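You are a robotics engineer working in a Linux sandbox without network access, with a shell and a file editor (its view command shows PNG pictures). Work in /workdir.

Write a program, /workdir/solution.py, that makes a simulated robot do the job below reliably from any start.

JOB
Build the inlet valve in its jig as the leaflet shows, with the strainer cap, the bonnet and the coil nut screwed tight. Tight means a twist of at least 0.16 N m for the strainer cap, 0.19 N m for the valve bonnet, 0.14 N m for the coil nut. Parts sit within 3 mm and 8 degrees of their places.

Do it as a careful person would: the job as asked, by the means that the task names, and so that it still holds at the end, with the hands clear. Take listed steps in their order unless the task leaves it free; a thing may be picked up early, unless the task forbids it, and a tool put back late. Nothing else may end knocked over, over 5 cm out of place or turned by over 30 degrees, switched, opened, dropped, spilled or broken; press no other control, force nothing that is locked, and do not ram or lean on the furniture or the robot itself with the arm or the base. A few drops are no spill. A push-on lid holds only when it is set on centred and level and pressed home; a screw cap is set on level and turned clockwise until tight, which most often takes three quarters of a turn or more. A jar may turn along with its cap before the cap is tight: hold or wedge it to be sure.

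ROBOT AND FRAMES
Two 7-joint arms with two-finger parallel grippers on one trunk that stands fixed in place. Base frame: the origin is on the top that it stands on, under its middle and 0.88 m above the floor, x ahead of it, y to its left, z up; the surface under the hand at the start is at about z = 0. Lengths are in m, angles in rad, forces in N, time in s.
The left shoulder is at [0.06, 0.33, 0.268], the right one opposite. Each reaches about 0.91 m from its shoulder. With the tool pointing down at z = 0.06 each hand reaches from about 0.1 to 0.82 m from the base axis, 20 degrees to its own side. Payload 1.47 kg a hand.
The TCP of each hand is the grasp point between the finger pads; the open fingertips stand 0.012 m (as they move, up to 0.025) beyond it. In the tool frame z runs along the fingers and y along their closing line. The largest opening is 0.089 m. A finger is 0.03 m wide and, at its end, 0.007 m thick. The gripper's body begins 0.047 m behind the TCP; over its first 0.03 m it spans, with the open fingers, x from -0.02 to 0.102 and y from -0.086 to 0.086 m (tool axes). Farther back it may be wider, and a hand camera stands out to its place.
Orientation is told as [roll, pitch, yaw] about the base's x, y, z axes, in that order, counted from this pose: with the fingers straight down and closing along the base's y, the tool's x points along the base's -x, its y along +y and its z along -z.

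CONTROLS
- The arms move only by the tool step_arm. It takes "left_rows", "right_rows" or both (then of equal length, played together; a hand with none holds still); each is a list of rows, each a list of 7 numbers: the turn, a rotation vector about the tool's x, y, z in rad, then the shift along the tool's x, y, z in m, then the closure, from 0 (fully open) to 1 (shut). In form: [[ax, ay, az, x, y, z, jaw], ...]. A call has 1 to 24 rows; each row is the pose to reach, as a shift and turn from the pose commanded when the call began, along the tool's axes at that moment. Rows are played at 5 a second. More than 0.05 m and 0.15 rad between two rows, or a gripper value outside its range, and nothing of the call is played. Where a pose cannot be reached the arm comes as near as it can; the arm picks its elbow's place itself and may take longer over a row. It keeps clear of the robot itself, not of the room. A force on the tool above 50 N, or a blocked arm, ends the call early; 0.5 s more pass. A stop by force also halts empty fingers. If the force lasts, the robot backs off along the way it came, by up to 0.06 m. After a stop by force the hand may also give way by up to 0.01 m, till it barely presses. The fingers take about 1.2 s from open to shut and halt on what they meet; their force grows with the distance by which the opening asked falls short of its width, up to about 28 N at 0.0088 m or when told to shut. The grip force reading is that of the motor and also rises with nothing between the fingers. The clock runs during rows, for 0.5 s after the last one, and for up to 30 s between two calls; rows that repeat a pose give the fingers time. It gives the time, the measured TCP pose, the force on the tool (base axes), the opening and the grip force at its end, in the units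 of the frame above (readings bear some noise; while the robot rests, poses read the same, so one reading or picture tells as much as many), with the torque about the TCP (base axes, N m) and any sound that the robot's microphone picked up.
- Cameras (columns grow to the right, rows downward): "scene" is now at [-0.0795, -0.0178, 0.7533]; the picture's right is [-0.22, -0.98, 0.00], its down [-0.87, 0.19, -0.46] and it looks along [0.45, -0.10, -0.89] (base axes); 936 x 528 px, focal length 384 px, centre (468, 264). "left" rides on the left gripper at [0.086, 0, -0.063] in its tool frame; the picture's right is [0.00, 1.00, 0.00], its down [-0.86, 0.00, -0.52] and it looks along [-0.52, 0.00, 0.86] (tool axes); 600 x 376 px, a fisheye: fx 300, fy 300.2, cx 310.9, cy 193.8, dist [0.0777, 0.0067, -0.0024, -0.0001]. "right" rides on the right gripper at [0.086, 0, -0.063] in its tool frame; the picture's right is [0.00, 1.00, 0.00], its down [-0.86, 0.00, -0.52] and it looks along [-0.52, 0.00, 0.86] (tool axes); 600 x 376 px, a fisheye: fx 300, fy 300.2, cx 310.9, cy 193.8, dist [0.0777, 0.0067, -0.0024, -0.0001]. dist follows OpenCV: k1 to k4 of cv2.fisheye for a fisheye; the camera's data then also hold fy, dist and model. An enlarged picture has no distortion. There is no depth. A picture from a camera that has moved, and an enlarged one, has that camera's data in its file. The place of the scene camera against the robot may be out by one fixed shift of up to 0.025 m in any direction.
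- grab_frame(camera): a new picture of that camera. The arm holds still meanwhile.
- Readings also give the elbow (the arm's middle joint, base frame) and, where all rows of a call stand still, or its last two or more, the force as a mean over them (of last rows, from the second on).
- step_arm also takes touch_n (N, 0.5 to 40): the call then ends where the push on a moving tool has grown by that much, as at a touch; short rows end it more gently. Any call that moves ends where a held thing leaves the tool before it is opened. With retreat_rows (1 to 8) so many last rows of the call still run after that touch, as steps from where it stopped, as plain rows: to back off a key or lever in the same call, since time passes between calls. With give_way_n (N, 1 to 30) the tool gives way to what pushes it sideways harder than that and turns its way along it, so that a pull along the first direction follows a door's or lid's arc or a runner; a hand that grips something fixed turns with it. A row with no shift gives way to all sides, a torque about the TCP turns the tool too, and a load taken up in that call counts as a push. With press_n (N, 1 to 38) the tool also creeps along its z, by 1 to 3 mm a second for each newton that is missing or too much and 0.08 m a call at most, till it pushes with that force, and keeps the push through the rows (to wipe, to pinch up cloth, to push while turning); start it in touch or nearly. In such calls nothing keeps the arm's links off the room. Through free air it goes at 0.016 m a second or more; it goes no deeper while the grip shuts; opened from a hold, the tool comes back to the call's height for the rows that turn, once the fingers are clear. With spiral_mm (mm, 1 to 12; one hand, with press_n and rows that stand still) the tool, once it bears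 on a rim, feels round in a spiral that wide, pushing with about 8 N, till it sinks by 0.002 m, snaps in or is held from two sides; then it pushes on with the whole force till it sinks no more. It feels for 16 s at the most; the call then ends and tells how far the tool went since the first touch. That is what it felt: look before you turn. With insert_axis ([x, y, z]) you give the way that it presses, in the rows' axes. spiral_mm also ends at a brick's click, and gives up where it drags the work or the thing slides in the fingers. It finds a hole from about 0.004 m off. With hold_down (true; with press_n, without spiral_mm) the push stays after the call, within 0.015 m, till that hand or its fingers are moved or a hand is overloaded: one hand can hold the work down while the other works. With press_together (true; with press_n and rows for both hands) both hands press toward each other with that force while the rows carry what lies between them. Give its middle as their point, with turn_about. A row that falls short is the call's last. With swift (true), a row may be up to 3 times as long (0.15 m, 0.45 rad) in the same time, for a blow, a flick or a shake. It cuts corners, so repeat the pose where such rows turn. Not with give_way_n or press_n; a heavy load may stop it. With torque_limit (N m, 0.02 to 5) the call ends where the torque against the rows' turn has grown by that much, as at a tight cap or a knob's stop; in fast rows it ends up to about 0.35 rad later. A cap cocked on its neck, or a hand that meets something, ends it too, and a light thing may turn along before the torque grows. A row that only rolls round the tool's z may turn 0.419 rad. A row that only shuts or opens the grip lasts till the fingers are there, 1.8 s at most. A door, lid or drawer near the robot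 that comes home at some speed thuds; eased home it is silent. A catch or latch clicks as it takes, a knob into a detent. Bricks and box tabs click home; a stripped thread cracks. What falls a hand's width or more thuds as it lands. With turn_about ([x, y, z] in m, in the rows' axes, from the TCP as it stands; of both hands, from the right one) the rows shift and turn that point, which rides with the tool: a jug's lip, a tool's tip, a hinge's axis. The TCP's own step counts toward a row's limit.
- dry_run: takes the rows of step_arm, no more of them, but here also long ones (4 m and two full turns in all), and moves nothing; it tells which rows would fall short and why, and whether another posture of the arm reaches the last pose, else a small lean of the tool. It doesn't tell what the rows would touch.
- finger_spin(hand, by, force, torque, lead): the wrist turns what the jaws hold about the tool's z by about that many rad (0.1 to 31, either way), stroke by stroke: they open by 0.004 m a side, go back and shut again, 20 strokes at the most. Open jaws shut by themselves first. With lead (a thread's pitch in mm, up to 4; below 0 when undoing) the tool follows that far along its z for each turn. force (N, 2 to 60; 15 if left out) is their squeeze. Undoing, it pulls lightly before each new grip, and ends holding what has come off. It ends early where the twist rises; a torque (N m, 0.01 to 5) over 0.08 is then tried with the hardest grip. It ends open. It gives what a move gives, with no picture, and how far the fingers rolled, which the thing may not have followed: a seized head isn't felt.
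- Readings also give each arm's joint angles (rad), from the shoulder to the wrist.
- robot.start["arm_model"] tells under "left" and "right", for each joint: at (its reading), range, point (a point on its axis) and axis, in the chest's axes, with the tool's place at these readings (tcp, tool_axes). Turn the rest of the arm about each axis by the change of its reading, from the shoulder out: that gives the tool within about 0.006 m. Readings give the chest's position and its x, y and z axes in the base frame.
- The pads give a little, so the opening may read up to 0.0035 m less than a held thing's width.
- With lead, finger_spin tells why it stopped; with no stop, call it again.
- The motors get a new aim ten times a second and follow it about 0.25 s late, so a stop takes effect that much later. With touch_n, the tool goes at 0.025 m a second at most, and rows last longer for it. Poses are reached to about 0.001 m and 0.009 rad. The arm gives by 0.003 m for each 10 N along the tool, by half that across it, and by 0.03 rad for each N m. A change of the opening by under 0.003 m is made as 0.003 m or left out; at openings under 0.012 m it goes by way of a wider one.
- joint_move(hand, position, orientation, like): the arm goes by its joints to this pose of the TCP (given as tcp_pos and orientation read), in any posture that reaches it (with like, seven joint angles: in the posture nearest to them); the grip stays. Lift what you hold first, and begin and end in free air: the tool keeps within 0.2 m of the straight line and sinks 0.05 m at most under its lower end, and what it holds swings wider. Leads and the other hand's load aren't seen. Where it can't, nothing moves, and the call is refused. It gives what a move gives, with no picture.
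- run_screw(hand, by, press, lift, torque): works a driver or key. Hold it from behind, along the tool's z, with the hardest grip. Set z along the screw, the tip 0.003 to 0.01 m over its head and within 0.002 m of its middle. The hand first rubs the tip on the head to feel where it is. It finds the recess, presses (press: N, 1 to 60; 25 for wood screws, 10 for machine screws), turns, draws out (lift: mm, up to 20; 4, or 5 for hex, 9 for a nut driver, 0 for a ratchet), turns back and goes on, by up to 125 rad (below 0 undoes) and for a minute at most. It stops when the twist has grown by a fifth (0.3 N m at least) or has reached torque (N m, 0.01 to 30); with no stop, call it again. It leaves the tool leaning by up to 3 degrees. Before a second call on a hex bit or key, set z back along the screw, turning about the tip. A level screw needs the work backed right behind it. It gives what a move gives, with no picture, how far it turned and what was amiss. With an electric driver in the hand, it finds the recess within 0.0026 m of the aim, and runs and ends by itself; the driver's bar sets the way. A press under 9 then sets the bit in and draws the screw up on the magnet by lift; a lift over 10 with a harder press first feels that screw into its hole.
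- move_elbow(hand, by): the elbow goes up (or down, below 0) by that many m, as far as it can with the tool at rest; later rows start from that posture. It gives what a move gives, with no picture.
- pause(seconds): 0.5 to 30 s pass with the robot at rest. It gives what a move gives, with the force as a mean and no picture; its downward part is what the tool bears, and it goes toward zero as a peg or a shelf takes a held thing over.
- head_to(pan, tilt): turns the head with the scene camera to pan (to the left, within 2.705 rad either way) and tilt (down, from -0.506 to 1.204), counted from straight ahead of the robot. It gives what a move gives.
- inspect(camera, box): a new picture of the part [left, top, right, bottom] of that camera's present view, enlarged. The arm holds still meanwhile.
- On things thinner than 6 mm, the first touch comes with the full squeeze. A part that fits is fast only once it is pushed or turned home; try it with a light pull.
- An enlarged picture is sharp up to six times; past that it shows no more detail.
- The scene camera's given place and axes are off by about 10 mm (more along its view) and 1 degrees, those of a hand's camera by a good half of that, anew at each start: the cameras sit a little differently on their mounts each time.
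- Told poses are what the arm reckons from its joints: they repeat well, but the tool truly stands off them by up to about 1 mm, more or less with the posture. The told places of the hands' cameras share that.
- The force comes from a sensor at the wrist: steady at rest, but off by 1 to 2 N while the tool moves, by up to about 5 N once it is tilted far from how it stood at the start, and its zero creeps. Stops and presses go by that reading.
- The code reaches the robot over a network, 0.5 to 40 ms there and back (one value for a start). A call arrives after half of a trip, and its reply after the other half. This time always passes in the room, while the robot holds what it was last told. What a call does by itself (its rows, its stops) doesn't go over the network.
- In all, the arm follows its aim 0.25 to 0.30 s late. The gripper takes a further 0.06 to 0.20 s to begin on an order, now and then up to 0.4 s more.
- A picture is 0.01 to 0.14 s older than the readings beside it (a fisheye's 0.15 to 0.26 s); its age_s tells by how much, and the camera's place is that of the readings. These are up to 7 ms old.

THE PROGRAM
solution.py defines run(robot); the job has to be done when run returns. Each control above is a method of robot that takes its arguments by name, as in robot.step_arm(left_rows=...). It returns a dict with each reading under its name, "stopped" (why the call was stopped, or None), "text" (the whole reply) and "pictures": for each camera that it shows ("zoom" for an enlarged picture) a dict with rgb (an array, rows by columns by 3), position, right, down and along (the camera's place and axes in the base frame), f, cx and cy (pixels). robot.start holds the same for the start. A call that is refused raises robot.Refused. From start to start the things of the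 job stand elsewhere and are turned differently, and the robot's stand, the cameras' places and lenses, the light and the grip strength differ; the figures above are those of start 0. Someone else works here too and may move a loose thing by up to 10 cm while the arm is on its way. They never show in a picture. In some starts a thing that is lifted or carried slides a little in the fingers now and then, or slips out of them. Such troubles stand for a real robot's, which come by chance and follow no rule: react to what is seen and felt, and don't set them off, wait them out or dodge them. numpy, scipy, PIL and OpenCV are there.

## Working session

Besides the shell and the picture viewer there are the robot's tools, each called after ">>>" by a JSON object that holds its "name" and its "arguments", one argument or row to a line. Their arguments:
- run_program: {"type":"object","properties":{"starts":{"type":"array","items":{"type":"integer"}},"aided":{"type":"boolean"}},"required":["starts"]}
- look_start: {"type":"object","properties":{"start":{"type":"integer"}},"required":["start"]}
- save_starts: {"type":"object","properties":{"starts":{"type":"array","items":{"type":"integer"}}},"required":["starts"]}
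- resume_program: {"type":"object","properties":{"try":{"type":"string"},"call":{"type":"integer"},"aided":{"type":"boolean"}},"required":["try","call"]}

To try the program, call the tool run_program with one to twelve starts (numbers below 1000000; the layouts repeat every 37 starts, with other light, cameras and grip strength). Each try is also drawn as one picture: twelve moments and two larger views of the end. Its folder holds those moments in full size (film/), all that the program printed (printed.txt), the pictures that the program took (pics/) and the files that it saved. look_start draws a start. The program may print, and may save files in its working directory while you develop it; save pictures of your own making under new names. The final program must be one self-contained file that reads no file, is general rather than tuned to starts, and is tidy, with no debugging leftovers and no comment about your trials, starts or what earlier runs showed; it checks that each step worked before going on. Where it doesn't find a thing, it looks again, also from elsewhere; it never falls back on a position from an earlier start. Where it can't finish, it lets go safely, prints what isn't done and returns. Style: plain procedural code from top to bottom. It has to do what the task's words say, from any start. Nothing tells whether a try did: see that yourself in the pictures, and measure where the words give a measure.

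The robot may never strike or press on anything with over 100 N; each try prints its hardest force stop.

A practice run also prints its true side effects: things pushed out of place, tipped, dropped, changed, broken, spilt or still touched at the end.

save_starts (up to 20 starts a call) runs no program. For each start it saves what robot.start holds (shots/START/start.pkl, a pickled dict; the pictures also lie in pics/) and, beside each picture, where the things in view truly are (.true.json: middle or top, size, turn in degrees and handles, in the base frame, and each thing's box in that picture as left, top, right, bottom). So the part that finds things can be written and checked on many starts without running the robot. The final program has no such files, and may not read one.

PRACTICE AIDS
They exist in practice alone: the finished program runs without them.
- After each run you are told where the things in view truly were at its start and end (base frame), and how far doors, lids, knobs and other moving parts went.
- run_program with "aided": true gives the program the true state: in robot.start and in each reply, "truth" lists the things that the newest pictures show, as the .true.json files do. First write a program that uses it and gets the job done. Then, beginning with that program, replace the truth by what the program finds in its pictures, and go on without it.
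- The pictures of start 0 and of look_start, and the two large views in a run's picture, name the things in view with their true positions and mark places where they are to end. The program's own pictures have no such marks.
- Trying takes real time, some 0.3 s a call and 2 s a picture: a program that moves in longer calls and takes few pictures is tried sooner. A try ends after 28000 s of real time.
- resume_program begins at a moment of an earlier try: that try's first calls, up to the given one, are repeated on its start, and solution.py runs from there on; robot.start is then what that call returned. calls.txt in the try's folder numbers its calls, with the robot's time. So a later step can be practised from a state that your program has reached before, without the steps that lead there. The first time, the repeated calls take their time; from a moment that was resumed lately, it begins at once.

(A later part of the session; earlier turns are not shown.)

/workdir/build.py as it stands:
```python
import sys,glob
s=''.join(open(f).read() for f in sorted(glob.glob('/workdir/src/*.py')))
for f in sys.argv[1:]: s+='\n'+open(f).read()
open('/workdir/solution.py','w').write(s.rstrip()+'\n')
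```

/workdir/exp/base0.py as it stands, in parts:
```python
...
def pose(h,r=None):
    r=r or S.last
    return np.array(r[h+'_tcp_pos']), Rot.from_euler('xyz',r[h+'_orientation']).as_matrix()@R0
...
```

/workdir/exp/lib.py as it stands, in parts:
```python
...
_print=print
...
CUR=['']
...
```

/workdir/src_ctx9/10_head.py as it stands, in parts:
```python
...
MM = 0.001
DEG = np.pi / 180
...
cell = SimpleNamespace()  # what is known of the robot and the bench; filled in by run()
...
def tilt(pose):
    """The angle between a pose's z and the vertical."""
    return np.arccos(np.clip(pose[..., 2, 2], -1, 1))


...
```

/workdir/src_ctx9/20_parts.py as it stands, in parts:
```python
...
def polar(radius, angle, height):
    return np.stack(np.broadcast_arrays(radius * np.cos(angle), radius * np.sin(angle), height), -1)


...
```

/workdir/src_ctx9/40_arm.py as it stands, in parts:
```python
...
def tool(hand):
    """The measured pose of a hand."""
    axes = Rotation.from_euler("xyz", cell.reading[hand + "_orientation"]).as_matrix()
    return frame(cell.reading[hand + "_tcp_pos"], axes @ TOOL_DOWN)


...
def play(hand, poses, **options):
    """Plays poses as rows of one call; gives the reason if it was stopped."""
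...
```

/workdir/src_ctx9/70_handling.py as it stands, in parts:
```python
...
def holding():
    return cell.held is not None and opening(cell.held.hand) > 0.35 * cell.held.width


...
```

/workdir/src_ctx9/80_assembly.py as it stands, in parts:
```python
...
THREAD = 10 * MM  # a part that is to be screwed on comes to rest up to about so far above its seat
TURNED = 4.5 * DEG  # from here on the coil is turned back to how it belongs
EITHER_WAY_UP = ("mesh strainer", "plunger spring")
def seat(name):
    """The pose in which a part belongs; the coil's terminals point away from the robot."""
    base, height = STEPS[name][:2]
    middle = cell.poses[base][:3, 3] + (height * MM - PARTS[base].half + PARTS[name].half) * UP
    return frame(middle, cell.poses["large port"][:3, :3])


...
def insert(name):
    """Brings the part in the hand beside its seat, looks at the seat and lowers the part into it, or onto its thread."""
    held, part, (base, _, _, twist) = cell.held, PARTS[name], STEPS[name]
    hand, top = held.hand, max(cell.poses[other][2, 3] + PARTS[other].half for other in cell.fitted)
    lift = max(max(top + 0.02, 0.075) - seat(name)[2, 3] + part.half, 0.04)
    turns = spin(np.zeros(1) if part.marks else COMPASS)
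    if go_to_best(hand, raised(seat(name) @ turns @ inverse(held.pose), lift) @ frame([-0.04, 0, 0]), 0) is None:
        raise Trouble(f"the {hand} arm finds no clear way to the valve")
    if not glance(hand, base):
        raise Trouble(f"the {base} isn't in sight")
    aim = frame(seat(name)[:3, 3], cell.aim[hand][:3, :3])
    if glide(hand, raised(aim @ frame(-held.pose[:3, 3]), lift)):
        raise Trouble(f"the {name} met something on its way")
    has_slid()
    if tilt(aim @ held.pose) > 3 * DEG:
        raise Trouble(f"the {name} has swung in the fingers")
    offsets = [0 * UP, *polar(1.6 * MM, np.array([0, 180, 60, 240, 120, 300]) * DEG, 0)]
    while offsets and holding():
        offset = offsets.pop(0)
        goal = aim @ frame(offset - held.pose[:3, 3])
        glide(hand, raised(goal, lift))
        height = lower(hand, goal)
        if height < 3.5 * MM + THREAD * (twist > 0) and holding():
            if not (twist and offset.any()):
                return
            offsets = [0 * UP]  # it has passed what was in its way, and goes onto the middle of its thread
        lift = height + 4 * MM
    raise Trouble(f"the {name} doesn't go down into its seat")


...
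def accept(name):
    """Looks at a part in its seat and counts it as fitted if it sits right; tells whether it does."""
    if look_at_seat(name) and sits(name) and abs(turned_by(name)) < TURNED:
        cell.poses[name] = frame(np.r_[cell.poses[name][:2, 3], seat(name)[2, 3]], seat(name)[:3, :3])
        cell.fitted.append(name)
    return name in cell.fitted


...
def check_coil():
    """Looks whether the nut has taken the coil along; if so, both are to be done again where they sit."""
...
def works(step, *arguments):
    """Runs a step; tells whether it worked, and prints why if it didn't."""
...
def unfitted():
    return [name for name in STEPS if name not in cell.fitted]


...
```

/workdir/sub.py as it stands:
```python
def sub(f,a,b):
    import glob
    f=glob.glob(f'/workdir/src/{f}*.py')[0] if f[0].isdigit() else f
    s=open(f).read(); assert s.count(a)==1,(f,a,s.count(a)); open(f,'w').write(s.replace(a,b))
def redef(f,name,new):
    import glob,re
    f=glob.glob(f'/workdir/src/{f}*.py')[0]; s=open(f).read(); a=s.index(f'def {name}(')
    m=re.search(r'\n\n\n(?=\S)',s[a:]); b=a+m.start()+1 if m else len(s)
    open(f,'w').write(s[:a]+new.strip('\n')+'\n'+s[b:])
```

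```bash
cd /workdir; cat src/40_arm.py src/50_sight.py
```

```text
# ---------------------------------------------------------------- arms

TOOL_DOWN = np.diag([-1.0, 1.0, -1.0])
WIDEST = 0.0888
COMPASS = np.arange(16) * 22.5 * DEG
# Joint angles to start from: the elbow up, the elbow to either side, and the wrist turned over.
STYLES = np.array([(0, -0.2, 0, 2.2, 0, 1.0, 0),
                   (0.6, 0.4, -0.6, 2.3, 0.3, 0.8, 0), (-0.6, 0.4, 0.6, 2.3, -0.3, 0.8, 0),
                   (1.2, 0.6, -1.2, 2.4, 0.7, 0.8, 0), (-1.2, 0.6, 1.2, 2.4, -0.7, 0.8, 0),
                   (0.7, -0.3, -0.7, 2.6, 2.8, -0.8, 0), (-0.7, -0.3, 0.7, 2.6, -2.8, -0.8, 0)])
EASY = np.array([(-3, -1.0, -1.2, 0.6, -1.5, 0.2, -2.9), (3, 1.3, 1.2, 2.95, 1.5, 2.4, 2.9)])  # unstrained joint angles
PARKING = {"left": (0.33, 0.36, 0.40), "right": (0.40, -0.27, 0.57)}


def other_hand(hand):
    return HANDS[1 - HANDS.index(hand)]


def order(control, **arguments):
    """Calls a control of the robot and keeps its readings."""
    reply = getattr(cell.robot, control)(**arguments)
    if "left_tcp_pos" in reply:
        cell.reading = reply
    return reply


def tool(hand):
    """The measured pose of a hand."""
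    axes = Rotation.from_euler("xyz", cell.reading[hand + "_orientation"]).as_matrix()
    return frame(cell.reading[hand + "_tcp_pos"], axes @ TOOL_DOWN)


def joints(hand):
    return np.array(cell.reading[hand + "_joint angles"])


def opening(hand):
    return cell.reading[hand + "_grip_width"]


def pointing_down(place, yaw, pitch=0.0):
    """Tool poses with the fingers down; pitch leans them towards the camera's side."""
    lean = turn(np.multiply.outer(pitch, [0, 1, 0]))
    return frame(place, spin(yaw)[..., :3, :3] @ TOOL_DOWN @ lean)


def chain(hand, angles):
    """The tool pose and the joints' points and axes for sets of joint angles."""
    model = cell.robot.start["arm_model"][hand]
    pose = frame(np.broadcast_to(cell.robot.start["chest position"], angles.shape[:-1] + (3,)))
    axes, points = unit(np.array(model["axis"])), np.array(model["point"])
    turns = turn((angles - model["at"])[..., None] * axes)
    steps = frame(points - (turns @ points[..., None])[..., 0], turns)
    poses = []
    for joint in range(7):
        poses.append(pose)
        pose = pose @ steps[..., joint, :, :]
    poses = np.stack(poses, -3)
    return (pose @ frame(model["tcp"], np.array(model["tool_axes"]).T),
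            (poses[..., :3, :3] @ points[..., None])[..., 0] + poses[..., :3, 3],
            (poses[..., :3, :3] @ axes[..., None])[..., 0])


def solve(hand, poses, angles):
    """Joint angles near the given ones that reach the poses, and which of them do."""
    low, high = np.array(cell.robot.start["arm_model"][hand]["range"]).T
    for _ in range(25):
        pose, points, axes = chain(hand, angles)
        twist = turn_vector(poses[..., :3, :3] @ np.swapaxes(pose[..., :3, :3], -1, -2))
        error = np.concatenate([poses[..., :3, 3] - pose[..., :3, 3], 0.3 * twist], -1)
        slopes = np.concatenate([np.cross(axes, pose[..., None, :3, 3] - points), 0.3 * axes], -1)
        normal = slopes @ np.swapaxes(slopes, -1, -2) + 2e-5 * np.eye(7)
        step = np.linalg.solve(normal, slopes @ error[..., None])[..., 0]
        largest = np.abs(step).max(-1, keepdims=True)
        angles = np.clip(angles + step / np.maximum(1, largest / 0.4), low + 0.08, high - 0.08)
        if largest.max() < 1e-3:
            break
    return angles, (length(error) < 1 * MM) & (angles[..., 3] > 0.6)


def postures(hand, poses, style=STYLES[0]):
    """Joint angles of a style for tool poses, and which of them reach."""
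    model = cell.robot.start["arm_model"][hand]
    wrist = poses[..., :3, 3] - 0.25 * poses[..., :3, 2] - model["point"][0]
    angles = np.zeros(wrist.shape[:-1] + (7,)) + style
    angles[..., 0] += np.sign(model["axis"][0][2]) * np.arctan2(wrist[..., 1], wrist[..., 0])
    pose, _, axes = chain(hand, angles)
    level = along(UP, -poses[..., :3, 2])[..., :3, :3] @ pose[..., :3, 0:1]
    sine = (np.cross(level[..., 0], poses[..., :3, 0]) * poses[..., :3, 2]).sum(-1)
    roll = np.arctan2(sine, (level[..., 0] * poses[..., :3, 0]).sum(-1))
    angles[..., 6] = roll * np.sign((axes[..., 6, :] * pose[..., :3, 2]).sum(-1))
    return solve(hand, poses, angles)


def arm_gaps(hand, angles, solids, balls):
    """Distances to each solid from a hand that is covered by the given balls, and from its forearm."""
    pose, points, axes = chain(hand, angles)
    return np.concatenate([gaps(carry_balls(pose, balls), solids), gaps(link_balls(points, axes), solids)], -1)


def moving_balls(hand):
    """Balls that cover a hand as it is now, and what it holds, for moves through free air."""
    balls = padded_hand(opening(hand))
    if cell.held and cell.held.hand == hand:
        balls = np.r_[balls, carry_balls(cell.held.pose, part_balls(PARTS[cell.held.name])) + [0, 0, 0, 4 * MM]]
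    return balls


def route(hand, goal, solids):
    """Postures to pass on a clear way to a goal posture; None if no way is found."""
    start, balls = joints(hand), moving_balls(hand)
    low, high = np.array(cell.robot.start["arm_model"][hand]["range"]).T
    least = np.minimum(arm_gaps(hand, np.array([start, goal]), solids, balls).min(0), 0.03)
    least = np.minimum(least - 1 * MM, 0.7 * least)

    def clear(one, two):
        count = int((np.abs(two - one) * [1, 1, 1, 1, 0.7, 0.7, 0.3]).sum() / 0.04) + 2
        way = np.linspace(one, two, count)
        return all((arm_gaps(hand, part, solids, balls) > least).all()
                   for part in (way[count // 2::count], way[::5], way))

    if clear(start, goal):
        return []
    chance = np.random.default_rng(0)
    ahead, behind = [[start]], [[goal]]
    for attempt in range(400):
        spread = (0.15 + attempt / 250) * np.array([0.6, 1, 0.5, 1, 0.5, 0.8, 1.5])
        via = start + chance.uniform() * (goal - start) + chance.normal(0, spread)
        via = via.clip(np.min([EASY[0], start, goal], 0) - attempt / 400, np.max([EASY[1], start, goal], 0) + attempt / 400)
        via = via.clip(low + 0.1, high - 0.1)
        pose = chain(hand, via)[0]
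        if pose[2, 2] > -0.2 or (arm_gaps(hand, via, solids, balls) < 20 * MM).any():
            continue
        found = []
        for ways in (ahead, behind):
            nearest = sorted(ways[1:], key=lambda way: length(way[-1] - via))
            way = next((way for way in ways[:1] + nearest[:2] if clear(way[-1], via)), None)
            if way:
                ways.append(way + [via])
            found.append(way)
        if all(found):
            return found[0][1:] + [via] + found[1][:0:-1]
    return None


def swing(hand, pose, angles, halvings=5):
    """Turns an arm's joints straight to a posture, by halves if that is far or refused; tells whether it got there."""
    change = np.abs(angles - joints(hand))
    if change[:6].max() < 0.9:
        try:
            reply = order("joint_move", hand=hand, position=pose[:3, 3].tolist(), like=angles.tolist(),
                          orientation=Rotation.from_matrix(pose[:3, :3] @ TOOL_DOWN).as_euler("xyz").tolist())
            cell.aim[hand] = tool(hand) if reply["stopped"] else pose
            if reply["stopped"]:
                raise Trouble(reply["stopped"])
            return np.abs(angles - joints(hand)).max() < 0.5
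        except cell.robot.Refused:
            if change.max() < 0.4:
                return False
    middle = (joints(hand) + angles) / 2
    return (halvings > 0 and swing(hand, chain(hand, middle)[0], middle, halvings - 1)
            and swing(hand, pose, angles, halvings - 1))


def ease_away(hand):
    """Takes an arm that stands close to something straight away from it."""
    angles, solids, balls = joints(hand), airspace(hand), moving_balls(hand)
    for _ in range(20):
        room = arm_gaps(hand, angles + 0.01 * np.eye(8, 7, -1), solids, balls)
        if room[0].min() > 0.035:
            break
        crowding = np.exp(-room / 0.008).sum(-1)
        angles = angles + 0.015 * unit(crowding[0] - crowding[1:])
    if length(angles - joints(hand)) > 0.02:
        swing(hand, chain(hand, angles)[0], angles)


def travel(hand, pose, angles):
    """Moves an arm round the obstacles to a pose in a posture; tells whether it got there."""
    for again in (False, True):
        if again:
            ease_away(hand)
        vias = route(hand, angles, airspace(hand))
        if vias is not None and all(swing(hand, chain(hand, via)[0], via) for via in vias) and swing(hand, pose, angles):
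            return True
    return False


def go_to_best(hand, poses, costs):
    """Takes a hand to the cheapest of the poses that it has room at; gives its number, or None."""
    angles, reached = postures(hand, poses)
    room = arm_gaps(hand, angles, airspace(hand), moving_balls(hand)).min(-1)
    costs = costs + 0.03 * length(angles - joints(hand)) + 2 * length(angles - angles.clip(*EASY))
    costs = costs + 10 * (0.025 - room).clip(0)
    for best in [index for index in costs.argsort() if reached[index] and room[index] > 6 * MM][:4]:
        if travel(hand, poses[best], angles[best]):
            return best
    return None


def park(hand):
    """Takes a hand up and out of the other one's way."""
    poses = pointing_down(PARKING[hand], COMPASS, 0.3)
    if length(tool(hand)[:3, 3] - PARKING[hand]) > 0.01 and go_to_best(hand, poses, 0) is None:
        raise Trouble(f"the {hand} arm can't get out of the way")
    cell.parked[hand] = joints(hand)


def take_turn(hand):
    """Makes this the hand that works; the other one waits aside."""
    park(other_hand(hand))
    cell.hand = hand


def play(hand, poses, **options):
    """Plays poses as rows of one call; gives the reason if it was stopped."""
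    steps = inverse(cell.aim[hand]) @ poses
    rows = np.c_[turn_vector(steps[:, :3, :3]), steps[:, :3, 3], np.full(len(steps), cell.closure[hand])]
    reply = order("step_arm", **{hand + "_rows": rows.tolist()}, **options)
    cell.aim[hand] = poses[-1]
    if reply["stopped"] or "press_n" in options or length(tool(hand)[:3, 3] - poses[-1, :3, 3]) > 3 * MM:
        cell.aim[hand] = tool(hand)
    return reply["stopped"]


def glide(hand, goal, pace=0.025, **options):
    """Moves a hand straight to a pose by so many metres a row; gives the reason if it was stopped."""
    step = inverse(cell.aim[hand]) @ goal
    count = int(max(length(step[:3, 3]) / pace, length(turn_vector(step[:3, :3])) / 0.13)) + 1
    way = between(cell.aim[hand], goal, np.r_[np.arange(1, count + 1) / count, 1])
    for first in range(0, len(way), 24):
        stopped = play(hand, way[first:first + 24], **options)
        if stopped:
            return stopped
    return None


def set_fingers(hand, width):
    """Drives the fingers to an opening and waits for them."""
    cell.closure[hand] = float(np.clip(1 - width / 0.089, 0, 1))
    play(hand, np.array([cell.aim[hand]] * 3))



# ---------------------------------------------------------------- pictures

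CAMERA = frame([0.086, 0, -0.063], turn([0, -0.5411, 0]) @ turn(90 * DEG * UP))  # in tool axes


def fisheye_pixels(lens, points):
    """Pixels of points, given in the axes of a hand camera."""
    off_axis = length(points[..., :2]) + 1e-9
    angle = np.arctan2(off_axis, points[..., 2])
    bent = angle * np.polyval(np.r_[lens["dist"][::-1], 1], angle ** 2)
    return points[..., :2] * (bent / off_axis)[..., None] * [lens["f"], lens["fy"]] + [lens["cx"], lens["cy"]]


def photograph(hand, target, radius):
    """An enlarged picture of the ball around a place, from a hand at rest."""
    lens = cell.robot.start["pictures"][hand]
    local = carry(inverse(tool(hand) @ cell.mount[hand]), target[None])[0]
    half = np.clip(lens["f"] * radius / length(local), 40, 180)
    middle = fisheye_pixels(lens, local).clip(half, np.array(lens["rgb"].shape[1::-1]) - 1 - half)
    box = np.r_[middle - half, middle + half].round().astype(int).tolist()
    picture = order("inspect", camera=hand, box=box)["pictures"]["zoom"]
    return SimpleNamespace(hand=hand, tool=tool(hand), rgb=picture["rgb"], focal=picture["f"],
                           centre=np.array([picture["cx"], picture["cy"]]), target=target, range=length(local),
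                           screens=[])


def look_at(hand, target, radius, distance, side=UP, seen_from=()):
    """A picture of a place from as near the given side and distance as there is room, unlike the views already had."""
    grid = np.meshgrid(COMPASS, [-0.3, 0, 0.27, 0.54, 0.8], distance + np.array([0, 0.02, 0.07]))
    yaws, pitches, distances = (values.ravel() for values in grid)
    poses = pointing_down((0, 0, 0), yaws, pitches)
    cameras = poses @ cell.mount[hand]
    sides = -cameras[:, :3, 2]
    poses = frame(target + distances[:, None] * sides - cameras[:, :3, 3]) @ poses
    costs = length(sides - unit(side)) + 0.3 * (pitches > 0.6) + 8 * (distances - distance)
    for earlier in seen_from:
        costs = costs + 3 * (0.7 - length(sides - unit(earlier - target))).clip(0)
    lines = target + sides[:, None] * np.geomspace(0.008, distance, 25)[:, None]
    solids = obstacles(hand)
    beside = gaps(dots(target[None]), solids)
    hidden = ((beside.clip(max=0.01) - gaps(dots(lines), solids)) * (beside > 0)).max(-1).clip(0)
    if go_to_best(hand, poses, costs + 100 * hidden) is None:
        return None
    if cell.closure[hand] > 0.01 and gaps(carry_balls(tool(hand), padded_hand(WIDEST)), solids).min() > 0:
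        set_fingers(hand, WIDEST)
    else:
        order("pause", seconds=0.5)
    return photograph(hand, target, radius)


def tones(rgb):
    """Logarithms of red/green, blue/green and brightness."""
    red, green, blue = np.moveaxis(np.log(np.float32(rgb) + 15), -1, 0)
    return np.stack([red - green, blue - green, green], -1)


def study(shot, pixel):
    """Maps of the edges and finishes in a picture, at so many metres a pixel."""
    side = min(round(len(shot.rgb) * shot.range / shot.focal / pixel), len(shot.rgb))
    scale = side / len(shot.rgb)
    rgb = cv2.resize(np.float32(shot.rgb), (side, side), interpolation=cv2.INTER_AREA)
    levels = cv2.GaussianBlur(np.log(rgb + 25), (0, 0), 0.7)
    across, down = cv2.Sobel(levels, -1, 1, 0, scale=1 / 8), cv2.Sobel(levels, -1, 0, 1, scale=1 / 8)
    tensor = np.dstack([across ** 2 - down ** 2, 2 * across * down, across ** 2 + down ** 2])
    tensor = tensor.reshape(side, side, 3, 3).sum(-1)
    grain = max(6 * np.median(tensor[..., 2]), 0.03 ** 2)
    soft = cv2.GaussianBlur(tensor, (0, 0), 0.7)
    colour = tones(rgb) - cell.wood[shot.hand]
    maps = [soft[..., 0] / (soft[..., 2] + grain), soft[..., 1] / (soft[..., 2] + grain)]
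    maps += [1 / (1 + ((((colour - mean) / spread) ** 2).sum(-1) / 4) ** 2) for mean, spread in FINISHES.values()]
    busy = cv2.GaussianBlur(soft[..., 2] / (soft[..., 2] + grain), (0, 0), 1.5)
    maps[2 + list(FINISHES).index("steel")] *= (2 * busy).clip(0, 1)  # plain grey is the bench
    return SimpleNamespace(pose=shot.tool @ cell.mount[shot.hand], screens=shot.screens, tensor=tensor,
                           focal=shot.focal * scale, centre=(shot.centre + 0.5) * scale - 0.5,
                           pixel=shot.range / shot.focal / scale, grain=grain, maps=np.float32(maps),
                           foreign=(length(colour[..., :2]) / 0.08 - 1).clip(0, 1))


def project(view, points):
    local = (points - view.pose[:3, 3]) @ view.pose[:3, :3]
    return view.centre + view.focal * local[..., :2] / local[..., 2:]


def rays(view, pixels):
    """Directions from the camera through pixels."""
    local = np.concatenate([(pixels - view.centre) / view.focal, np.ones(pixels.shape[:-1] + (1,))], -1)
    return unit(local @ view.pose[:3, :3].T)


def in_frame(view, pixels):
    return ((pixels > 1) & (pixels < len(view.tensor) - 2)).all(-1)


def sample(image, pixels):
    flat = np.float32(pixels).reshape(-1, 2)
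    padded = np.r_[flat, np.zeros((-len(flat) % 1024, 2), np.float32)].reshape(-1, 1024, 2)
    values = cv2.remap(image, padded, None, cv2.INTER_LINEAR).reshape(-1, *image.shape[2:])
    return values[:len(flat)].reshape(pixels.shape[:-1] + image.shape[2:])


def traced(view, points, ways):
    """Pixels of edge points, the normals there, and how far each piece of edge is foreshortened."""
    pixels = project(view, points)
    step = project(view, points + 0.1 * MM * ways) - pixels
    squarely = length(np.cross(ways, unit(points - view.pose[:3, 3])))
    return pixels, unit(step)[..., ::-1] * [-1, 1], squarely


def doubled(normals):
    """Cosine and sine of twice the normals' angle, which is how the edge maps tell directions."""
    return np.stack([normals[..., 0] ** 2 - normals[..., 1] ** 2, 2 * normals[..., 0] * normals[..., 1]], -1)


def nearest_edges(view, pixels, normals, gate):
    """How far along its normal each point is from a likely edge of its direction, and how clear that is."""
    steps = np.arange(-np.ceil(gate) - 2, np.ceil(gate) + 2.1)
    tensor = sample(view.tensor, pixels[..., None, :] + steps[:, None] * normals[..., None, :])
    aligned = (tensor[..., :2] * doubled(normals)[..., None, :]).sum(-1)
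    power = np.log((aligned + tensor[..., 2]).clip(1e-9))
    before, here, after = power[..., :-2], power[..., 1:-1], power[..., 2:]
    offsets = steps[1:-1] + (0.5 * (before - after) / np.minimum(before - 2 * here + after, -1e-6)).clip(-1, 1)
    clarity = (aligned / (tensor[..., 2] + view.grain))[..., 1:-1].clip(0) * ((here >= before) & (here > after))
    clarity = clarity * np.exp(-(offsets / gate) ** 2)
    best = clarity.argmax(-1)[..., None]
    return np.take_along_axis(offsets, best, -1)[..., 0], np.take_along_axis(clarity, best, -1)[..., 0]
```

```bash
cd /workdir; cat src/52_fit.py src/55_bench.py src/60_search.py
```

```text
# ---------------------------------------------------------------- fitting outlines

COLOUR_WEIGHT = 0.4  # against edges
FIXED = 1e-6  # the leeway of what is known


def match_maps(part, poses, view, reach):
    """How well each pose matches a view when its picture is shifted by so many pixels at most."""
    points, ways, seen = outline(part, poses, view)
    pixels, normals, squarely = traced(view, points, ways)
    edges = doubled(normals) * shares(seen * squarely)[..., None]
    skin, facing = surface(part, poses, view)
    layers = np.r_[np.repeat([0, 1], points.shape[1]), 2 + part.skin[:, 5].astype(int)]
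    pixels = np.concatenate([pixels, pixels, project(view, skin)], 1)
    weights = np.float32(np.c_[edges[..., 0], edges[..., 1], COLOUR_WEIGHT * shares(facing)] * in_frame(view, pixels))
    padded = np.pad(view.maps, ((0, 0), (reach, reach), (reach, reach)))
    windows = np.lib.stride_tricks.sliding_window_view(padded, (2 * reach + 1, 2 * reach + 1), (1, 2))
    return np.array([np.tensordot(weight[used], windows[layers[used], spots[used, 1], spots[used, 0]], 1)
                     for spots, weight, used in zip(pixels.round().astype(int), weights, weights != 0)])


def slide(part, poses, views, reach):
    """Each pose slid over the bench, by so many pixels at most, to where it matches the views best."""
    steps = np.arange(-reach, reach + 1) * views[0].pixel
    shifts = np.stack(np.meshgrid(steps, steps, 0), -1).reshape(-1, 3)
    shifts = shifts[length(shifts[:, :2]) <= steps[-1]]
    middle, matches = poses[:, :3, 3].mean(0), 0
    for view in views:
        moves = (project(view, middle + shifts) - project(view, middle)).round().astype(int)
        most = np.abs(moves).max()
        matches = matches + match_maps(part, poses, view, most)[:, moves[:, 1] + most, moves[:, 0] + most]
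    return frame(shifts[matches.argmax(1)]) @ poses, matches.max(1) / len(views)


def shares(weights):
    return weights / (weights.sum(-1, keepdims=True) + 1e-9)


def refine(part, poses, views, leeway, gates=(2.5, 2, 1.5, 1.5), anchors=None):
    """Poses drawn to the edges in the views; leeway is how freely they shift and turn from their anchors."""
    anchors = poses if anchors is None else anchors
    for gate in gates:
        places, axes = poses[:, :3, 3], poses[:, :3, :3]
        back = np.c_[anchors[:, :3, 3] - places, turn_vector(anchors[:, :3, :3] @ np.swapaxes(axes, 1, 2))]
        normal, pull = np.diag(1 / leeway ** 2), back / leeway ** 2
        for view in views:
            points, ways, seen = outline(part, poses, view)
            pixels, normals, squarely = traced(view, points, ways)
            offsets, clarity = nearest_edges(view, pixels, normals, gate)
            planes = np.concatenate([view.focal * normals, ((view.centre - pixels) * normals).sum(-1)[..., None]], -1)
            planes = planes @ view.pose[:3, :3].T / ((points - view.pose[:3, 3]) @ view.pose[:3, 2:3])
            slopes = np.concatenate([planes, np.cross(points - places[:, None], planes)], -1)
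            weighted = np.swapaxes(slopes * (clarity * seen * squarely * in_frame(view, pixels))[..., None], 1, 2)
            normal, pull = normal + weighted @ slopes, pull + (weighted @ offsets[..., None])[..., 0]
        step = np.linalg.solve(normal, pull[..., None])[..., 0]
        poses = frame(places + step[:, :3], turn(step[:, 3:]) @ axes)
    return poses


def likeness(part, poses, view):
    """For each pose, the share of its edges and the share of its colours that the view bears out."""
    points, ways, seen = outline(part, poses, view)
    pixels, normals, squarely = traced(view, points, ways)
    clarity = nearest_edges(view, pixels, normals, 1.5)[1]
    skin, facing = surface(part, poses, view)
    spots = project(view, skin)
    columns, rows = np.moveaxis(spots.round().astype(int).clip(0, len(view.tensor) - 1), -1, 0)
    colours = view.maps[2 + part.skin[:, 5].astype(int), rows, columns]
    return ((clarity * shares(seen * squarely) * in_frame(view, pixels)).sum(-1),
            (colours * shares(facing) * in_frame(view, spots)).sum(-1))


def leeway(shift, swing):
    return np.r_[np.broadcast_to(shift, 3), np.broadcast_to(swing, 3)]


# ---------------------------------------------------------------- finding the bench and the cameras' mounts

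VALVE = frame([-0.035, 0.006, 0.0295])  # midway between the middles of the ports, from the board's middle
CALIBRATION_VIEWS = [(31, 180, 0.3), (31, 90, 0.17), (0, 0, 0.2), (31, 0, 0.18), (48, -45, 0.26), (31, -90, 0.17)]
PORTS = {"large port": frame([0, -0.034, 0]), "small port": frame([0, 0.034, 0])}


def fit_sheet(thing, shot, place, slack):
    """The pose on the bench of the board or the leaflet, looked for around a place, and how well it fits."""
    poses = np.concatenate([frame(place + lift * UP) @ spin(np.arange(-30, 31, 2) * DEG) for lift in (-slack, 0, slack)])
    poses, matches = slide(thing, poses, [study(shot, 4 * MM)], 48)
    poses = poses[np.argsort(-matches)[:6]]
    for pixel in (4 * MM, 2 * MM):
        view = study(shot, pixel)
        poses = refine(thing, poses, [view], leeway([0.02, 0.02, 0.7 * slack], [FIXED, FIXED, 0.1]))
    edges, colours = likeness(thing, poses, view)
    best = (edges + colours).argmax()
    return raised(poses[best], -poses[best, 2, 3]), edges[best]


def find_sheet(name, thing, place, distance, side):
    """Looks for the board or the leaflet, if need be from several places; gives its pose and the picture."""
    for aside in (0, -0.1, 0.1, -0.2, 0.2):
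        target = place + [0, aside, 0]
        shot = look_at("left", target, 0.75 * distance, distance, side)
        if shot:
            pose, fit = fit_sheet(thing, shot, target, 15 * MM)
            if fit > 0.6:
                return pose, shot
    raise Trouble(f"the {name} isn't in sight")


def fit_mount(hand, shots):
    """Works out where a hand's camera sits, and where the valve is, from pictures of the empty ports."""
    def ports(guess):
        return cell.board @ VALVE @ frame([*guess[6:8], 0]) @ spin(guess[8]) @ np.array(list(PORTS.values()))

    def necks(poses):
        return carry(poses, PARTS["large port"].half * UP[None])[:, 0]

    def misses(guess):
        for shot, view in zip(shots, views):
            view.pose = shot.tool @ CAMERA @ nudge(guess[:6])
        errors = [project(view, necks(ports(guess))) - pixels for view, pixels in zip(views, sightings)]
        return np.ravel(errors) * pixel / MM

    guess = np.zeros(9)
    for pixel, reaches, depths in ((1.2 * MM, (32, 8), np.arange(-24, 25, 8)), (0.6 * MM, (7, 7), [-3, 0, 3]),
                                   (0.3 * MM, (3, 3), [0]), (0.3 * MM, (2, 2), [0])):
        cell.mount[hand] = CAMERA @ nudge(guess[:6])
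        views, sightings = [study(shot, pixel) for shot in shots], []
        for view in views:
            found, drift = [], np.zeros(3)
            for name, pose, reach in zip(PORTS, ports(guess), reaches):
                poses = frame(drift + np.outer(depths, view.pose[:3, 2]) * MM) @ pose
                poses, matches = slide(PARTS[name], poses, [view], reach)
                found.append(refine(PARTS[name], poses[[matches.argmax()]], [view], leeway(5 * pixel, 0.5 * DEG))[0])
                drift = found[-1][:3, 3] - pose[:3, 3]
            sightings.append(project(view, necks(np.array(found))))
        guess = least_squares(misses, guess, x_scale=MM, loss="soft_l1", f_scale=0.5 * pixel / MM).x
    cell.mount[hand] = CAMERA @ nudge(guess[:6])
    cell.poses.update(zip(PORTS, ports(guess)))
    return misses(guess).std() * MM


def calibrate(hand):
    """Measures a hand's camera against the valve, from all round."""
    take_turn(hand)
    target = carry(cell.board @ VALVE, PARTS["large port"].half * UP[None])[0]
    for swing in (0, 45, -30):
        shots = [look_at(hand, target, 0.075, distance, polar(np.sin(lean * DEG), (heading + swing) * DEG, np.cos(lean * DEG)))
                 for lean, heading, distance in CALIBRATION_VIEWS]
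        shots = [shot for shot in shots if shot]
        if len(shots) > 4:
            cell.wood[hand] = np.median([tones(shot.rgb[::8, ::8]) for shot in shots], (0, 1, 2))
            if fit_mount(hand, shots) < 0.6 * MM:
                return
        cell.mount[hand] = CAMERA
    raise Trouble(f"the {hand} camera doesn't make out the valve's ports")


def find_bench():
    """Finds the board, the leaflet and the valve, and where the hand cameras sit."""
    cell.board, overview = find_sheet("kit board", BOARD, np.array([0.3, -0.1, BOARD_TOP]), 0.55, UP)
    park("left")
    ease_away("right")
    take_turn("left")
    cell.leaflet, behind = find_sheet("leaflet", LEAFLET, cell.board[:3, 3] + [0.21, 0, 0], 0.48, UP - [0.4, 0, 0])
    calibrate("left")
    cell.board = fit_sheet(BOARD, overview, cell.board[:3, 3] + BOARD_TOP * UP, 1 * MM)[0]
    cell.leaflet = fit_sheet(LEAFLET, behind, cell.leaflet[:3, 3], 1 * MM)[0]
    calibrate("right")


# ---------------------------------------------------------------- finding the parts

TILES = [(-0.095, -0.175, 0), (0.095, -0.175, 0), (0.095, 0, 0), (0.095, 0.175, 0), (-0.095, 0.175, 0), (-0.095, 0, 0)]
BOARD_LABEL = (-0.136, -0.123, -0.06, 0.06, 0, 0.012)
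PLAINEST_FIRST = ("coil nut", "valve diaphragm", "valve bonnet", "solenoid coil", "strainer cap", "mesh strainer",
                  "valve plunger", "plunger spring")


def ring_of_axes(tilts, step):
    """Directions at the given tilts, about a step apart."""
    return np.array([polar(np.sin(lean), yaw, np.cos(lean)) for lean in tilts
                     for yaw in np.linspace(0, 2 * np.pi, int(2 * np.pi * np.sin(lean) / step) + 1, endpoint=False)])


def ground(places):
    """The height of the board or the bench at places."""
    local = carry(inverse(cell.board), np.reshape(places, (-1, 3))).reshape(np.shape(places))
    return BOARD_TOP * (np.abs(local[..., :2]) < BOARD_HALF).all(-1)


def depth_below(part, poses):
    """How far the lowest point of a part is below its middle."""
    lean = tilt(poses)[..., None]
    return (part.corners[:, 0] * np.sin(lean) - part.corners[:, 1] * np.cos(lean)).max(-1)


def scored(part, poses, views):
    """How well the views bear out each pose."""
    return np.mean([likeness(part, poses, view) for view in views], 0).T @ [1, COLOUR_WEIGHT]


def turned_to_marks(part, poses, views):
    """The best of the poses, either way up, turned about its axis to where the part's marks are seen, if it has any."""
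    if not part.marks:
        return poses
    marks = SimpleNamespace(**{**vars(part), "edges": part.edges[-part.marks:], "flanks": part.flanks[:0]})
    both = poses[scored(part, poses, views).argmax()] @ frame(axes=turn([[0, 0, 0], [np.pi, 0, 0]]))
    return np.array([ring[scored(marks, ring, views).argmax()] for ring in both[:, None] @ spin(np.arange(120) * 3 * DEG)])


def swivelled(part, poses, views, freedom):
    """Closer fits near the best pose and the best one end for end; streaks of light can hold a fit a little askew."""
    poses = poses[np.argsort(-scored(part, poses, views))]
    rivals = poses[[0, np.argmax(poses[:, :3, 2] @ poses[0, :3, 2] < 0)], None]
    poses = frame(rivals[..., :3, 3], turn(np.outer(np.arange(-6, 7, 2) * DEG, UP)) @ rivals[..., :3, :3])
    poses = np.concatenate([slide(part, row, views, 4)[0] for row in poses])
    return refine(part, poses, views, freedom, (1.5, 1.5))


def unlikely(part, poses, support):
    """A penalty for poses that reach into the valve, the board or the bench, lack support or are upside down."""
    balls = carry_balls(poses, part_balls(part))
    room = gaps(balls, [span_block(cell.board, span) for span in FLOORS])
    misfit = {"floor": np.abs(room.min(-1)), "edge": np.abs(room).sum(-1), "jig": -room.min(-1)}[support]
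    buried = sum(within(PARTS[name], carry(inverse(cell.poses[name]), balls[..., :3])).mean(-1) for name in cell.fitted)
    return 0.05 * (support != "floor") + 0.05 * (misfit / MM - 1.5).clip(0, 6) + 2 * buried + 0.005 * tilt(poses)


def fit_loose(part, shots, place, reach):
    """Poses in which a part may rest or lean near a place, fitted to pictures, and their scores; the best first."""
    coarse, middling, fine = ([study(shot, pixel) for shot in shots]
                              for pixel in (part.pixel, part.size / 30, part.size / 50))
    floors = np.unique(ground(place + polar(part.size + reach / 2, COMPASS, 0)))
    kinds = [(ring_of_axes([lean], 10 * DEG), floor, "floor") for lean in np.r_[0, part.rests] for floor in floors]
    askew = ring_of_axes(np.arange(15, 170, 15) * DEG, 15 * DEG)
    if len(floors) > 1:
        kinds.append((askew, 0, "edge"))
    if gaps(dots(place[None]), valve_solids()).min() < part.size + 5 * MM:
        kinds += [(askew, floor, "jig") for floor in np.arange(BOARD_TOP, 0.056, 6 * MM)]
    found, scores, sightline = [], [], coarse[0].pose[:3, 3] - place
    for axes, floor, support in kinds:
        if support == "jig" and max(scores) > 0.85:
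            break
        freedom = leeway([5 * MM, 5 * MM, FIXED], [FIXED, FIXED, 5 * DEG]) if support == "floor" else leeway(2 * MM, 5 * DEG)
        poses = along(place * [1, 1, 0], axes)
        poses = raised(poses, floor + depth_below(part, poses))
        if support == "jig":
            poses[:, :2, 3] += np.outer(poses[:, 2, 3] - place[2], sightline[:2] / sightline[2])
        poses, matches = slide(part, poses, coarse, int(reach / coarse[0].pixel))
        poses = poses[np.argsort(-matches)[:8]]
        poses = np.r_[refine(part, poses, coarse, freedom), slide(part, poses, middling, 6)[0]]
        for views in (middling, fine):
            poses = refine(part, turned_to_marks(part, poses, views), views, freedom)
        if abs(axes[0, 2]) < 0.99:
            poses = np.r_[poses, swivelled(part, poses, fine, freedom)]
        found += list(poses)
        scores += list(scored(part, poses, fine) - unlikely(part, poses, support))
    ranks = np.argsort(scores)[::-1]
    return np.array(found)[ranks], np.array(scores)[ranks]


def valve_solids():
    """The jig and the valve, as far as it is built."""
    solids = [solid for name in cell.fitted for solid in part_solids(name, cell.poses[name])]
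    return solids + [span_block(cell.board, span) for span in JIG]


def clutter(name):
    """What stands on the board and the bench besides a part and the valve."""
    solids = room_solids()[len(FLOORS + JIG):] + body_solids()
    others = [other for other in cell.poses if other != name and other not in cell.fitted]
    return solids + [solid for other in others for solid in part_solids(other, cell.poses[other])]


def likely_places(part, shot, solids):
    """Places in a picture that have a part's colours and edges of all directions, and how much so."""
    view = study(shot, max(part.radius / 12, 0.6 * MM))
    eye, side = view.pose[:3, 3], len(view.tensor)

    def places(pixels, height):
        ways = rays(view, pixels)
        return eye + ways * (height - eye[2]) / ways[..., 2:]

    grid = places(np.stack(np.meshgrid(*[(np.arange(80) + 0.5) * side / 80] * 2), -1), BOARD_TOP)[..., None, :]
    lines = dots(grid + unit(eye - grid) * np.r_[0, np.geomspace(0.008, 0.25, 10)][:, None])
    weight = np.where(gaps(lines, [span_block(cell.board, BOARD_LABEL)])[..., 0] > 2 * MM, 1, 0.4)
    weight = cv2.resize(np.float32(weight * (gaps(lines, solids).min(-1) > 3 * MM)), (side, side))
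    for finger in carry(shot.tool, finger_balls(WIDEST)[:, :3] * [1.2, 1, 1]).reshape(2, -1, 3):
        hull = cv2.convexHull(np.int32(project(view, finger)))
        cv2.polylines(cv2.fillConvexPoly(weight, hull, 0), [hull], True, 0, side // 30)
    colour = view.maps[2 + np.unique(part.skin[:, 5]).astype(int)].max(0) * view.foreign
    layers = np.dstack([*view.maps[:2], np.hypot(*view.maps[:2]), colour]) * weight[..., None]
    blur = cv2.GaussianBlur(layers, (0, 0), 0.7 * part.radius / view.pixel, borderType=cv2.BORDER_CONSTANT)
    interest = (blur[..., 2] - 0.7 * np.hypot(blur[..., 0], blur[..., 1])) * blur[..., 3]
    pixels = np.argwhere((interest == cv2.dilate(interest, np.ones((25, 25)))) & (interest > 0.02))
    return zip(interest[tuple(pixels.T)], places(pixels[:, ::-1], BOARD_TOP + 0.5 * part.size))


def spot(part, tiles, solids):
    """Places beside the solids where pictures seem to show a part: clear cases as they come, then doubtful ones."""
    suspects, doubtful = [], []
    for _, place in sorted((row for tile in tiles for row in likely_places(part, tile, solids)), key=lambda row: -row[0]):
        if len(suspects) < 9 and all(length(place - other) > 1.2 * part.size for other in suspects):
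            suspects.append(place)
            tile = min(tiles, key=lambda tile: length(tile.target - place))
            poses, scores = fit_loose(part, [tile], place, 0.8 * part.size + 5 * MM)
            if scores[0] > 0.75:
                yield poses[0, :3, 3]
            elif scores[0] > 0.45:
                doubtful.append((scores[0], poses[0, :3, 3]))
    yield from [place for _, place in sorted(doubtful, key=lambda row: -row[0])[:4]]


def survey(sweep):
    """Pictures that cover the board and the bench around it; each sweep is from another side."""
    side = UP + polar(0.4 * (sweep > 0), 2.1 * sweep, 0)
    places = carry(cell.board, np.array(TILES) * (1 + 0.1 * sweep))
    tiles = [look_at(cell.hand, place, 0.135, 0.36, side) for place in places]
    return [tile for tile in tiles if tile]


def look_round(place, radius, count):
    """Close pictures of a place from different sides, one at a time."""
    eyes = []
    for _ in range(count):
        for hand in (cell.hand, other_hand(cell.hand))[:1 if eyes else 2]:
            take_turn(hand)
            aside = (tool(hand) @ cell.mount[hand])[:3, 3] - place
            shot = look_at(hand, place, radius, 0.17, polar(0.5, np.arctan2(aside[1], aside[0]), 0.86), eyes)
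            if shot:
                eyes.append((shot.tool @ cell.mount[hand])[:3, 3])
                yield shot
                break


def measure(name, place):
    """Measures how a part lies near a place; tells whether it is there."""
    part, shots, scores = PARTS[name], [], [0]
    cell.poses.pop(name, None)
    for shot in look_round(place, 1.5 * part.size + 0.015, 3):
        shots.append(shot)
        poses, scores = fit_loose(part, shots, place, 0.6 * part.size + 0.01)
        if scores[0] < 0.55:
            break
    if scores[0] > 0.68:
        cell.poses[name] = poses[0]
    return name in cell.poses


def find(name, tiles=None):
    """Finds a loose part: where it was last seen, or else anywhere on the bench or the valve."""
    if name in cell.poses and measure(name, cell.poses[name][:3, 3]):
        return
    for sweep in range(4):
        tiles = tiles if tiles and not sweep else survey(sweep)
        for solids in (clutter(name) + valve_solids(), clutter(name)):
            if any(measure(name, place) for place in spot(PARTS[name], tiles, solids)):
                return
    raise Trouble(f"the {name} isn't in sight")
```

```bash
cd /workdir; cat > e1.py <<'EOF'
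from sub import *
sub('80','''        if height < 3.5 * MM + THREAD * (twist > 0) and holding():
            if not (twist and offset.any()):
                return
''','''        if height < 3.5 * MM + THREAD * (twist > 0) and holding():
            if not (twist and offset.any()):
                if height > CHAMFER:
                    play(hand, np.array([cell.aim[hand]] * 10), press_n=7, give_way_n=1.5)
                return
''')
sub('80','''TURNED = 4.5''','''CHAMFER = 9.3 * MM  # any higher it stands on the chamfer, and is pressed gently till it finds the middle
TURNED = 4.5''')
EOF
python3 e1.py
cat > exp/nut.py <<'EOF'
def resumed(key):
    name='coil nut'; CUR[0]=name
    rng=np.random.default_rng()
    r,a=rng.uniform(0.9,1.7),rng.uniform(0,6.28)
    cell.held.pose[:3,3]+=polar(r*MM,a,0)
    hand=cell.held.hand
    _lower=globals()['lower']; H=[]
    def lw(h,g,*x):
        v=_lower(h,g,*x); H.append((v,g,tool(h))); return v
    globals()['lower']=lw
    insert(name)
    v,g,T=H[-1]
    _print('offset %.1f %.0f h %.1f -> %.1f'%(r,a/DEG,v*1e3,(tool(hand)[2,3]-g[2,3])*1e3),((T-seat(name))[:2,3]*1e3).round(1),((tool(hand)-seat(name))[:2,3]*1e3).round(1),'tilt %.1f'%(180-tilt(tool(hand))/DEG), 'F',cell.reading[hand+'_contact_force'])
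    works(screw_on,name)
    _print('accepted',accept(name))
    if not unfitted(): check_coil()
    _print(unfitted())
EOF
cat resume.py; python3 resume.py 039_start1210 'insert coil nut' exp/nut.py
```

```text
"""python3 resume.py RUN 'key prefix' [extra files]: builds solution.py that resumes there; prints the call number."""
import sys,pickle,zlib,base64,subprocess
run,key=sys.argv[1:3]
CK=pickle.load(open(f'/workdir/runs/{run}/ck.pkl','rb'))
ks=[k for k in CK if k.startswith(key)]
if not ks: print(list(CK)); sys.exit()
k=ks[0]; t=float(k.split('@')[1])
calls=[l.split() for l in open(f'/workdir/runs/{run}/calls.txt')]
c=[l for l in calls if len(l)>2 and abs(float(l[1])-t)<0.16]
subprocess.run(['python3','/workdir/build.py','exp/lib.py',*sys.argv[3:]])
open('/workdir/solution.py','a').write(f"\nRESUME=({k!r},{base64.b64encode(zlib.compress(CK[k]))!r})\n")
print(k,c)
insert coil nut@1250.3 [['583', '1250.3', 's', 'step_arm']]
```

>>> {"name": "resume_program", "arguments": {
  "try": "039_start1210",
  "call": 583,
  "aided": true
}}

```text
start 1210: the program ran to its end; ended at 1443 s after 33 calls; force stops 0; side effects: none; picture: runs/042_start1210/film.png
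truly, at the start (base frame, m): mesh strainer middle [0.334, -0.106, 0.03], turned -128.0 degrees; valve diaphragm middle [0.175, 0.082, 0.022], turned 163.0 degrees; valve plunger middle [0.139, -0.252, 0.006], turned 91.0 degrees; plunger spring middle [0.179, -0.127, 0.02], turned 53.0 degrees; solenoid coil middle [0.379, -0.272, 0.03], turned 143.0 degrees; strainer cap middle [0.316, 0.029, 0.024], turned -84.0 degrees; valve bonnet middle [0.443, 0.08, 0.023], turned 9.0 degrees; coil nut middle [0.22, -0.345, 0.019], turned -14.0 degrees; humidity dial middle [0.315, -0.485, 0.348], turned to 0.0 degrees (shut 0.0, open 270.0); blower switch middle [0.314, -0.525, 0.246], turned to 0.0 degrees (shut 0.0, open 70.0); humidifier door middle [0.268, -0.789, 0.297], turned to 0.1 degrees (shut 0.0, open 112.0); power switch middle [0.314, -0.445, 0.246], turned to 0.0 degrees (shut 0.0, open 70.0); valve leaflet middle [0.622, -0.137, 0.133], turned -98.0 degrees; old pad frame middle [0.338, -0.79, 0.269], turned -90.0 degrees; water valve lever middle [0.206, -0.475, 0.065], turned to 0.0 degrees (shut 0.0, open 90.0); valve kit board middle [0.3, -0.12, 0.015], turned -90.0 degrees
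truly, at the end (base frame, m): solenoid coil middle [0.269, -0.148, 0.08], turned -89.0 degrees; strainer cap middle [0.265, -0.08, 0.052], turned -84.0 degrees; valve bonnet middle [0.265, -0.148, 0.076], turned 35.0 degrees; coil nut middle [0.265, -0.148, 0.106], turned 111.0 degrees; inlet valve body middle [0.265, -0.119, 0.03], turned -90.0 degrees; valve kit board middle [0.3, -0.12, 0.015], turned -90.0 degrees; power switch middle [0.314, -0.445, 0.246], turned to 0.0 degrees (shut 0.0, open 70.0); humidity dial middle [0.315, -0.485, 0.348], turned to 0.0 degrees (shut 0.0, open 270.0); water valve lever middle [0.206, -0.475, 0.065], turned to 0.0 degrees (shut 0.0, open 90.0); valve leaflet middle [0.622, -0.137, 0.133], turned -98.0 degrees; blower switch middle [0.314, -0.525, 0.246], turned to 0.0 degrees (shut 0.0, open 70.0)
truly, parts that move: humidity dial turns from 0 (shut) to 270 (open) degrees: 0 at the start, 0 to 0 on the way, 0 at the end; blower switch turns from 0 (shut) to 70 (open) degrees: 0 at the start, 0 to 0 on the way, 0 at the end; humidifier door turns from 0 (shut) to 112 (open) degrees: 0.1 at the start, 0.1 to 0.1 on the way, 0.1 at the end; power switch turns from 0 (shut) to 70 (open) degrees: 0 at the start, 0 to 0 on the way, 0 at the end; water valve lever turns from 0 (shut) to 90 (open) degrees: 0 at the start, 0 to 0 on the way, 0 at the end
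offset 1.0 184 h 11.0 -> 6.0 [ 1.6 -0.4] [ 0.9 -0.4] tilt 0.2 F [-1.0, -1.5, 5.0]
accepted True
[]
real 222 cpu 5 MB 241
```

>>> {"name": "resume_program", "arguments": {
  "try": "039_start1210",
  "call": 583,
  "aided": true
}}

```text
start 1210: the program ran to its end; ended at 1445 s after 33 calls; force stops 0; side effects: none; picture: runs/043_start1210/film.png
truly, at the start (base frame, m): mesh strainer middle [0.334, -0.106, 0.03], turned -128.0 degrees; valve diaphragm middle [0.175, 0.082, 0.022], turned 163.0 degrees; valve plunger middle [0.139, -0.252, 0.006], turned 91.0 degrees; plunger spring middle [0.179, -0.127, 0.02], turned 53.0 degrees; solenoid coil middle [0.379, -0.272, 0.03], turned 143.0 degrees; strainer cap middle [0.316, 0.029, 0.024], turned -84.0 degrees; valve bonnet middle [0.443, 0.08, 0.023], turned 9.0 degrees; coil nut middle [0.22, -0.345, 0.019], turned -14.0 degrees; humidity dial middle [0.315, -0.485, 0.348], turned to 0.0 degrees (shut 0.0, open 270.0); blower switch middle [0.314, -0.525, 0.246], turned to 0.0 degrees (shut 0.0, open 70.0); humidifier door middle [0.268, -0.789, 0.297], turned to 0.1 degrees (shut 0.0, open 112.0); power switch middle [0.314, -0.445, 0.246], turned to 0.0 degrees (shut 0.0, open 70.0); valve leaflet middle [0.622, -0.137, 0.133], turned -98.0 degrees; old pad frame middle [0.338, -0.79, 0.269], turned -90.0 degrees; water valve lever middle [0.206, -0.475, 0.065], turned to 0.0 degrees (shut 0.0, open 90.0); valve kit board middle [0.3, -0.12, 0.015], turned -90.0 degrees
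truly, at the end (base frame, m): solenoid coil middle [0.269, -0.148, 0.08], turned -90.0 degrees; strainer cap middle [0.265, -0.08, 0.052], turned -84.0 degrees; valve bonnet middle [0.265, -0.148, 0.076], turned 35.0 degrees; coil nut middle [0.265, -0.148, 0.106], turned 104.0 degrees; inlet valve body middle [0.265, -0.119, 0.03], turned -90.0 degrees; valve kit board middle [0.3, -0.12, 0.015], turned -90.0 degrees; power switch middle [0.314, -0.445, 0.246], turned to 0.0 degrees (shut 0.0, open 70.0); humidity dial middle [0.315, -0.485, 0.348], turned to 0.0 degrees (shut 0.0, open 270.0); water valve lever middle [0.206, -0.475, 0.065], turned to 0.0 degrees (shut 0.0, open 90.0); valve leaflet middle [0.622, -0.137, 0.133], turned -98.0 degrees; blower switch middle [0.314, -0.525, 0.246], turned to 0.0 degrees (shut 0.0, open 70.0)
truly, parts that move: humidity dial turns from 0 (shut) to 270 (open) degrees: 0 at the start, 0 to 0 on the way, 0 at the end; blower switch turns from 0 (shut) to 70 (open) degrees: 0 at the start, 0 to 0 on the way, 0 at the end; humidifier door turns from 0 (shut) to 112 (open) degrees: 0.1 at the start, 0.1 to 0.1 on the way, 0.1 at the end; power switch turns from 0 (shut) to 70 (open) degrees: 0 at the start, 0 to 0 on the way, 0 at the end; water valve lever turns from 0 (shut) to 90 (open) degrees: 0 at the start, 0 to 0 on the way, 0 at the end
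offset 1.2 126 h 10.0 -> 7.2 [ 0.8 -0. ] [ 1.4 -0.5] tilt 0.4 F [-1.1, 1.5, 7.2]
accepted True
[]
real 232 cpu 5 MB 252
```

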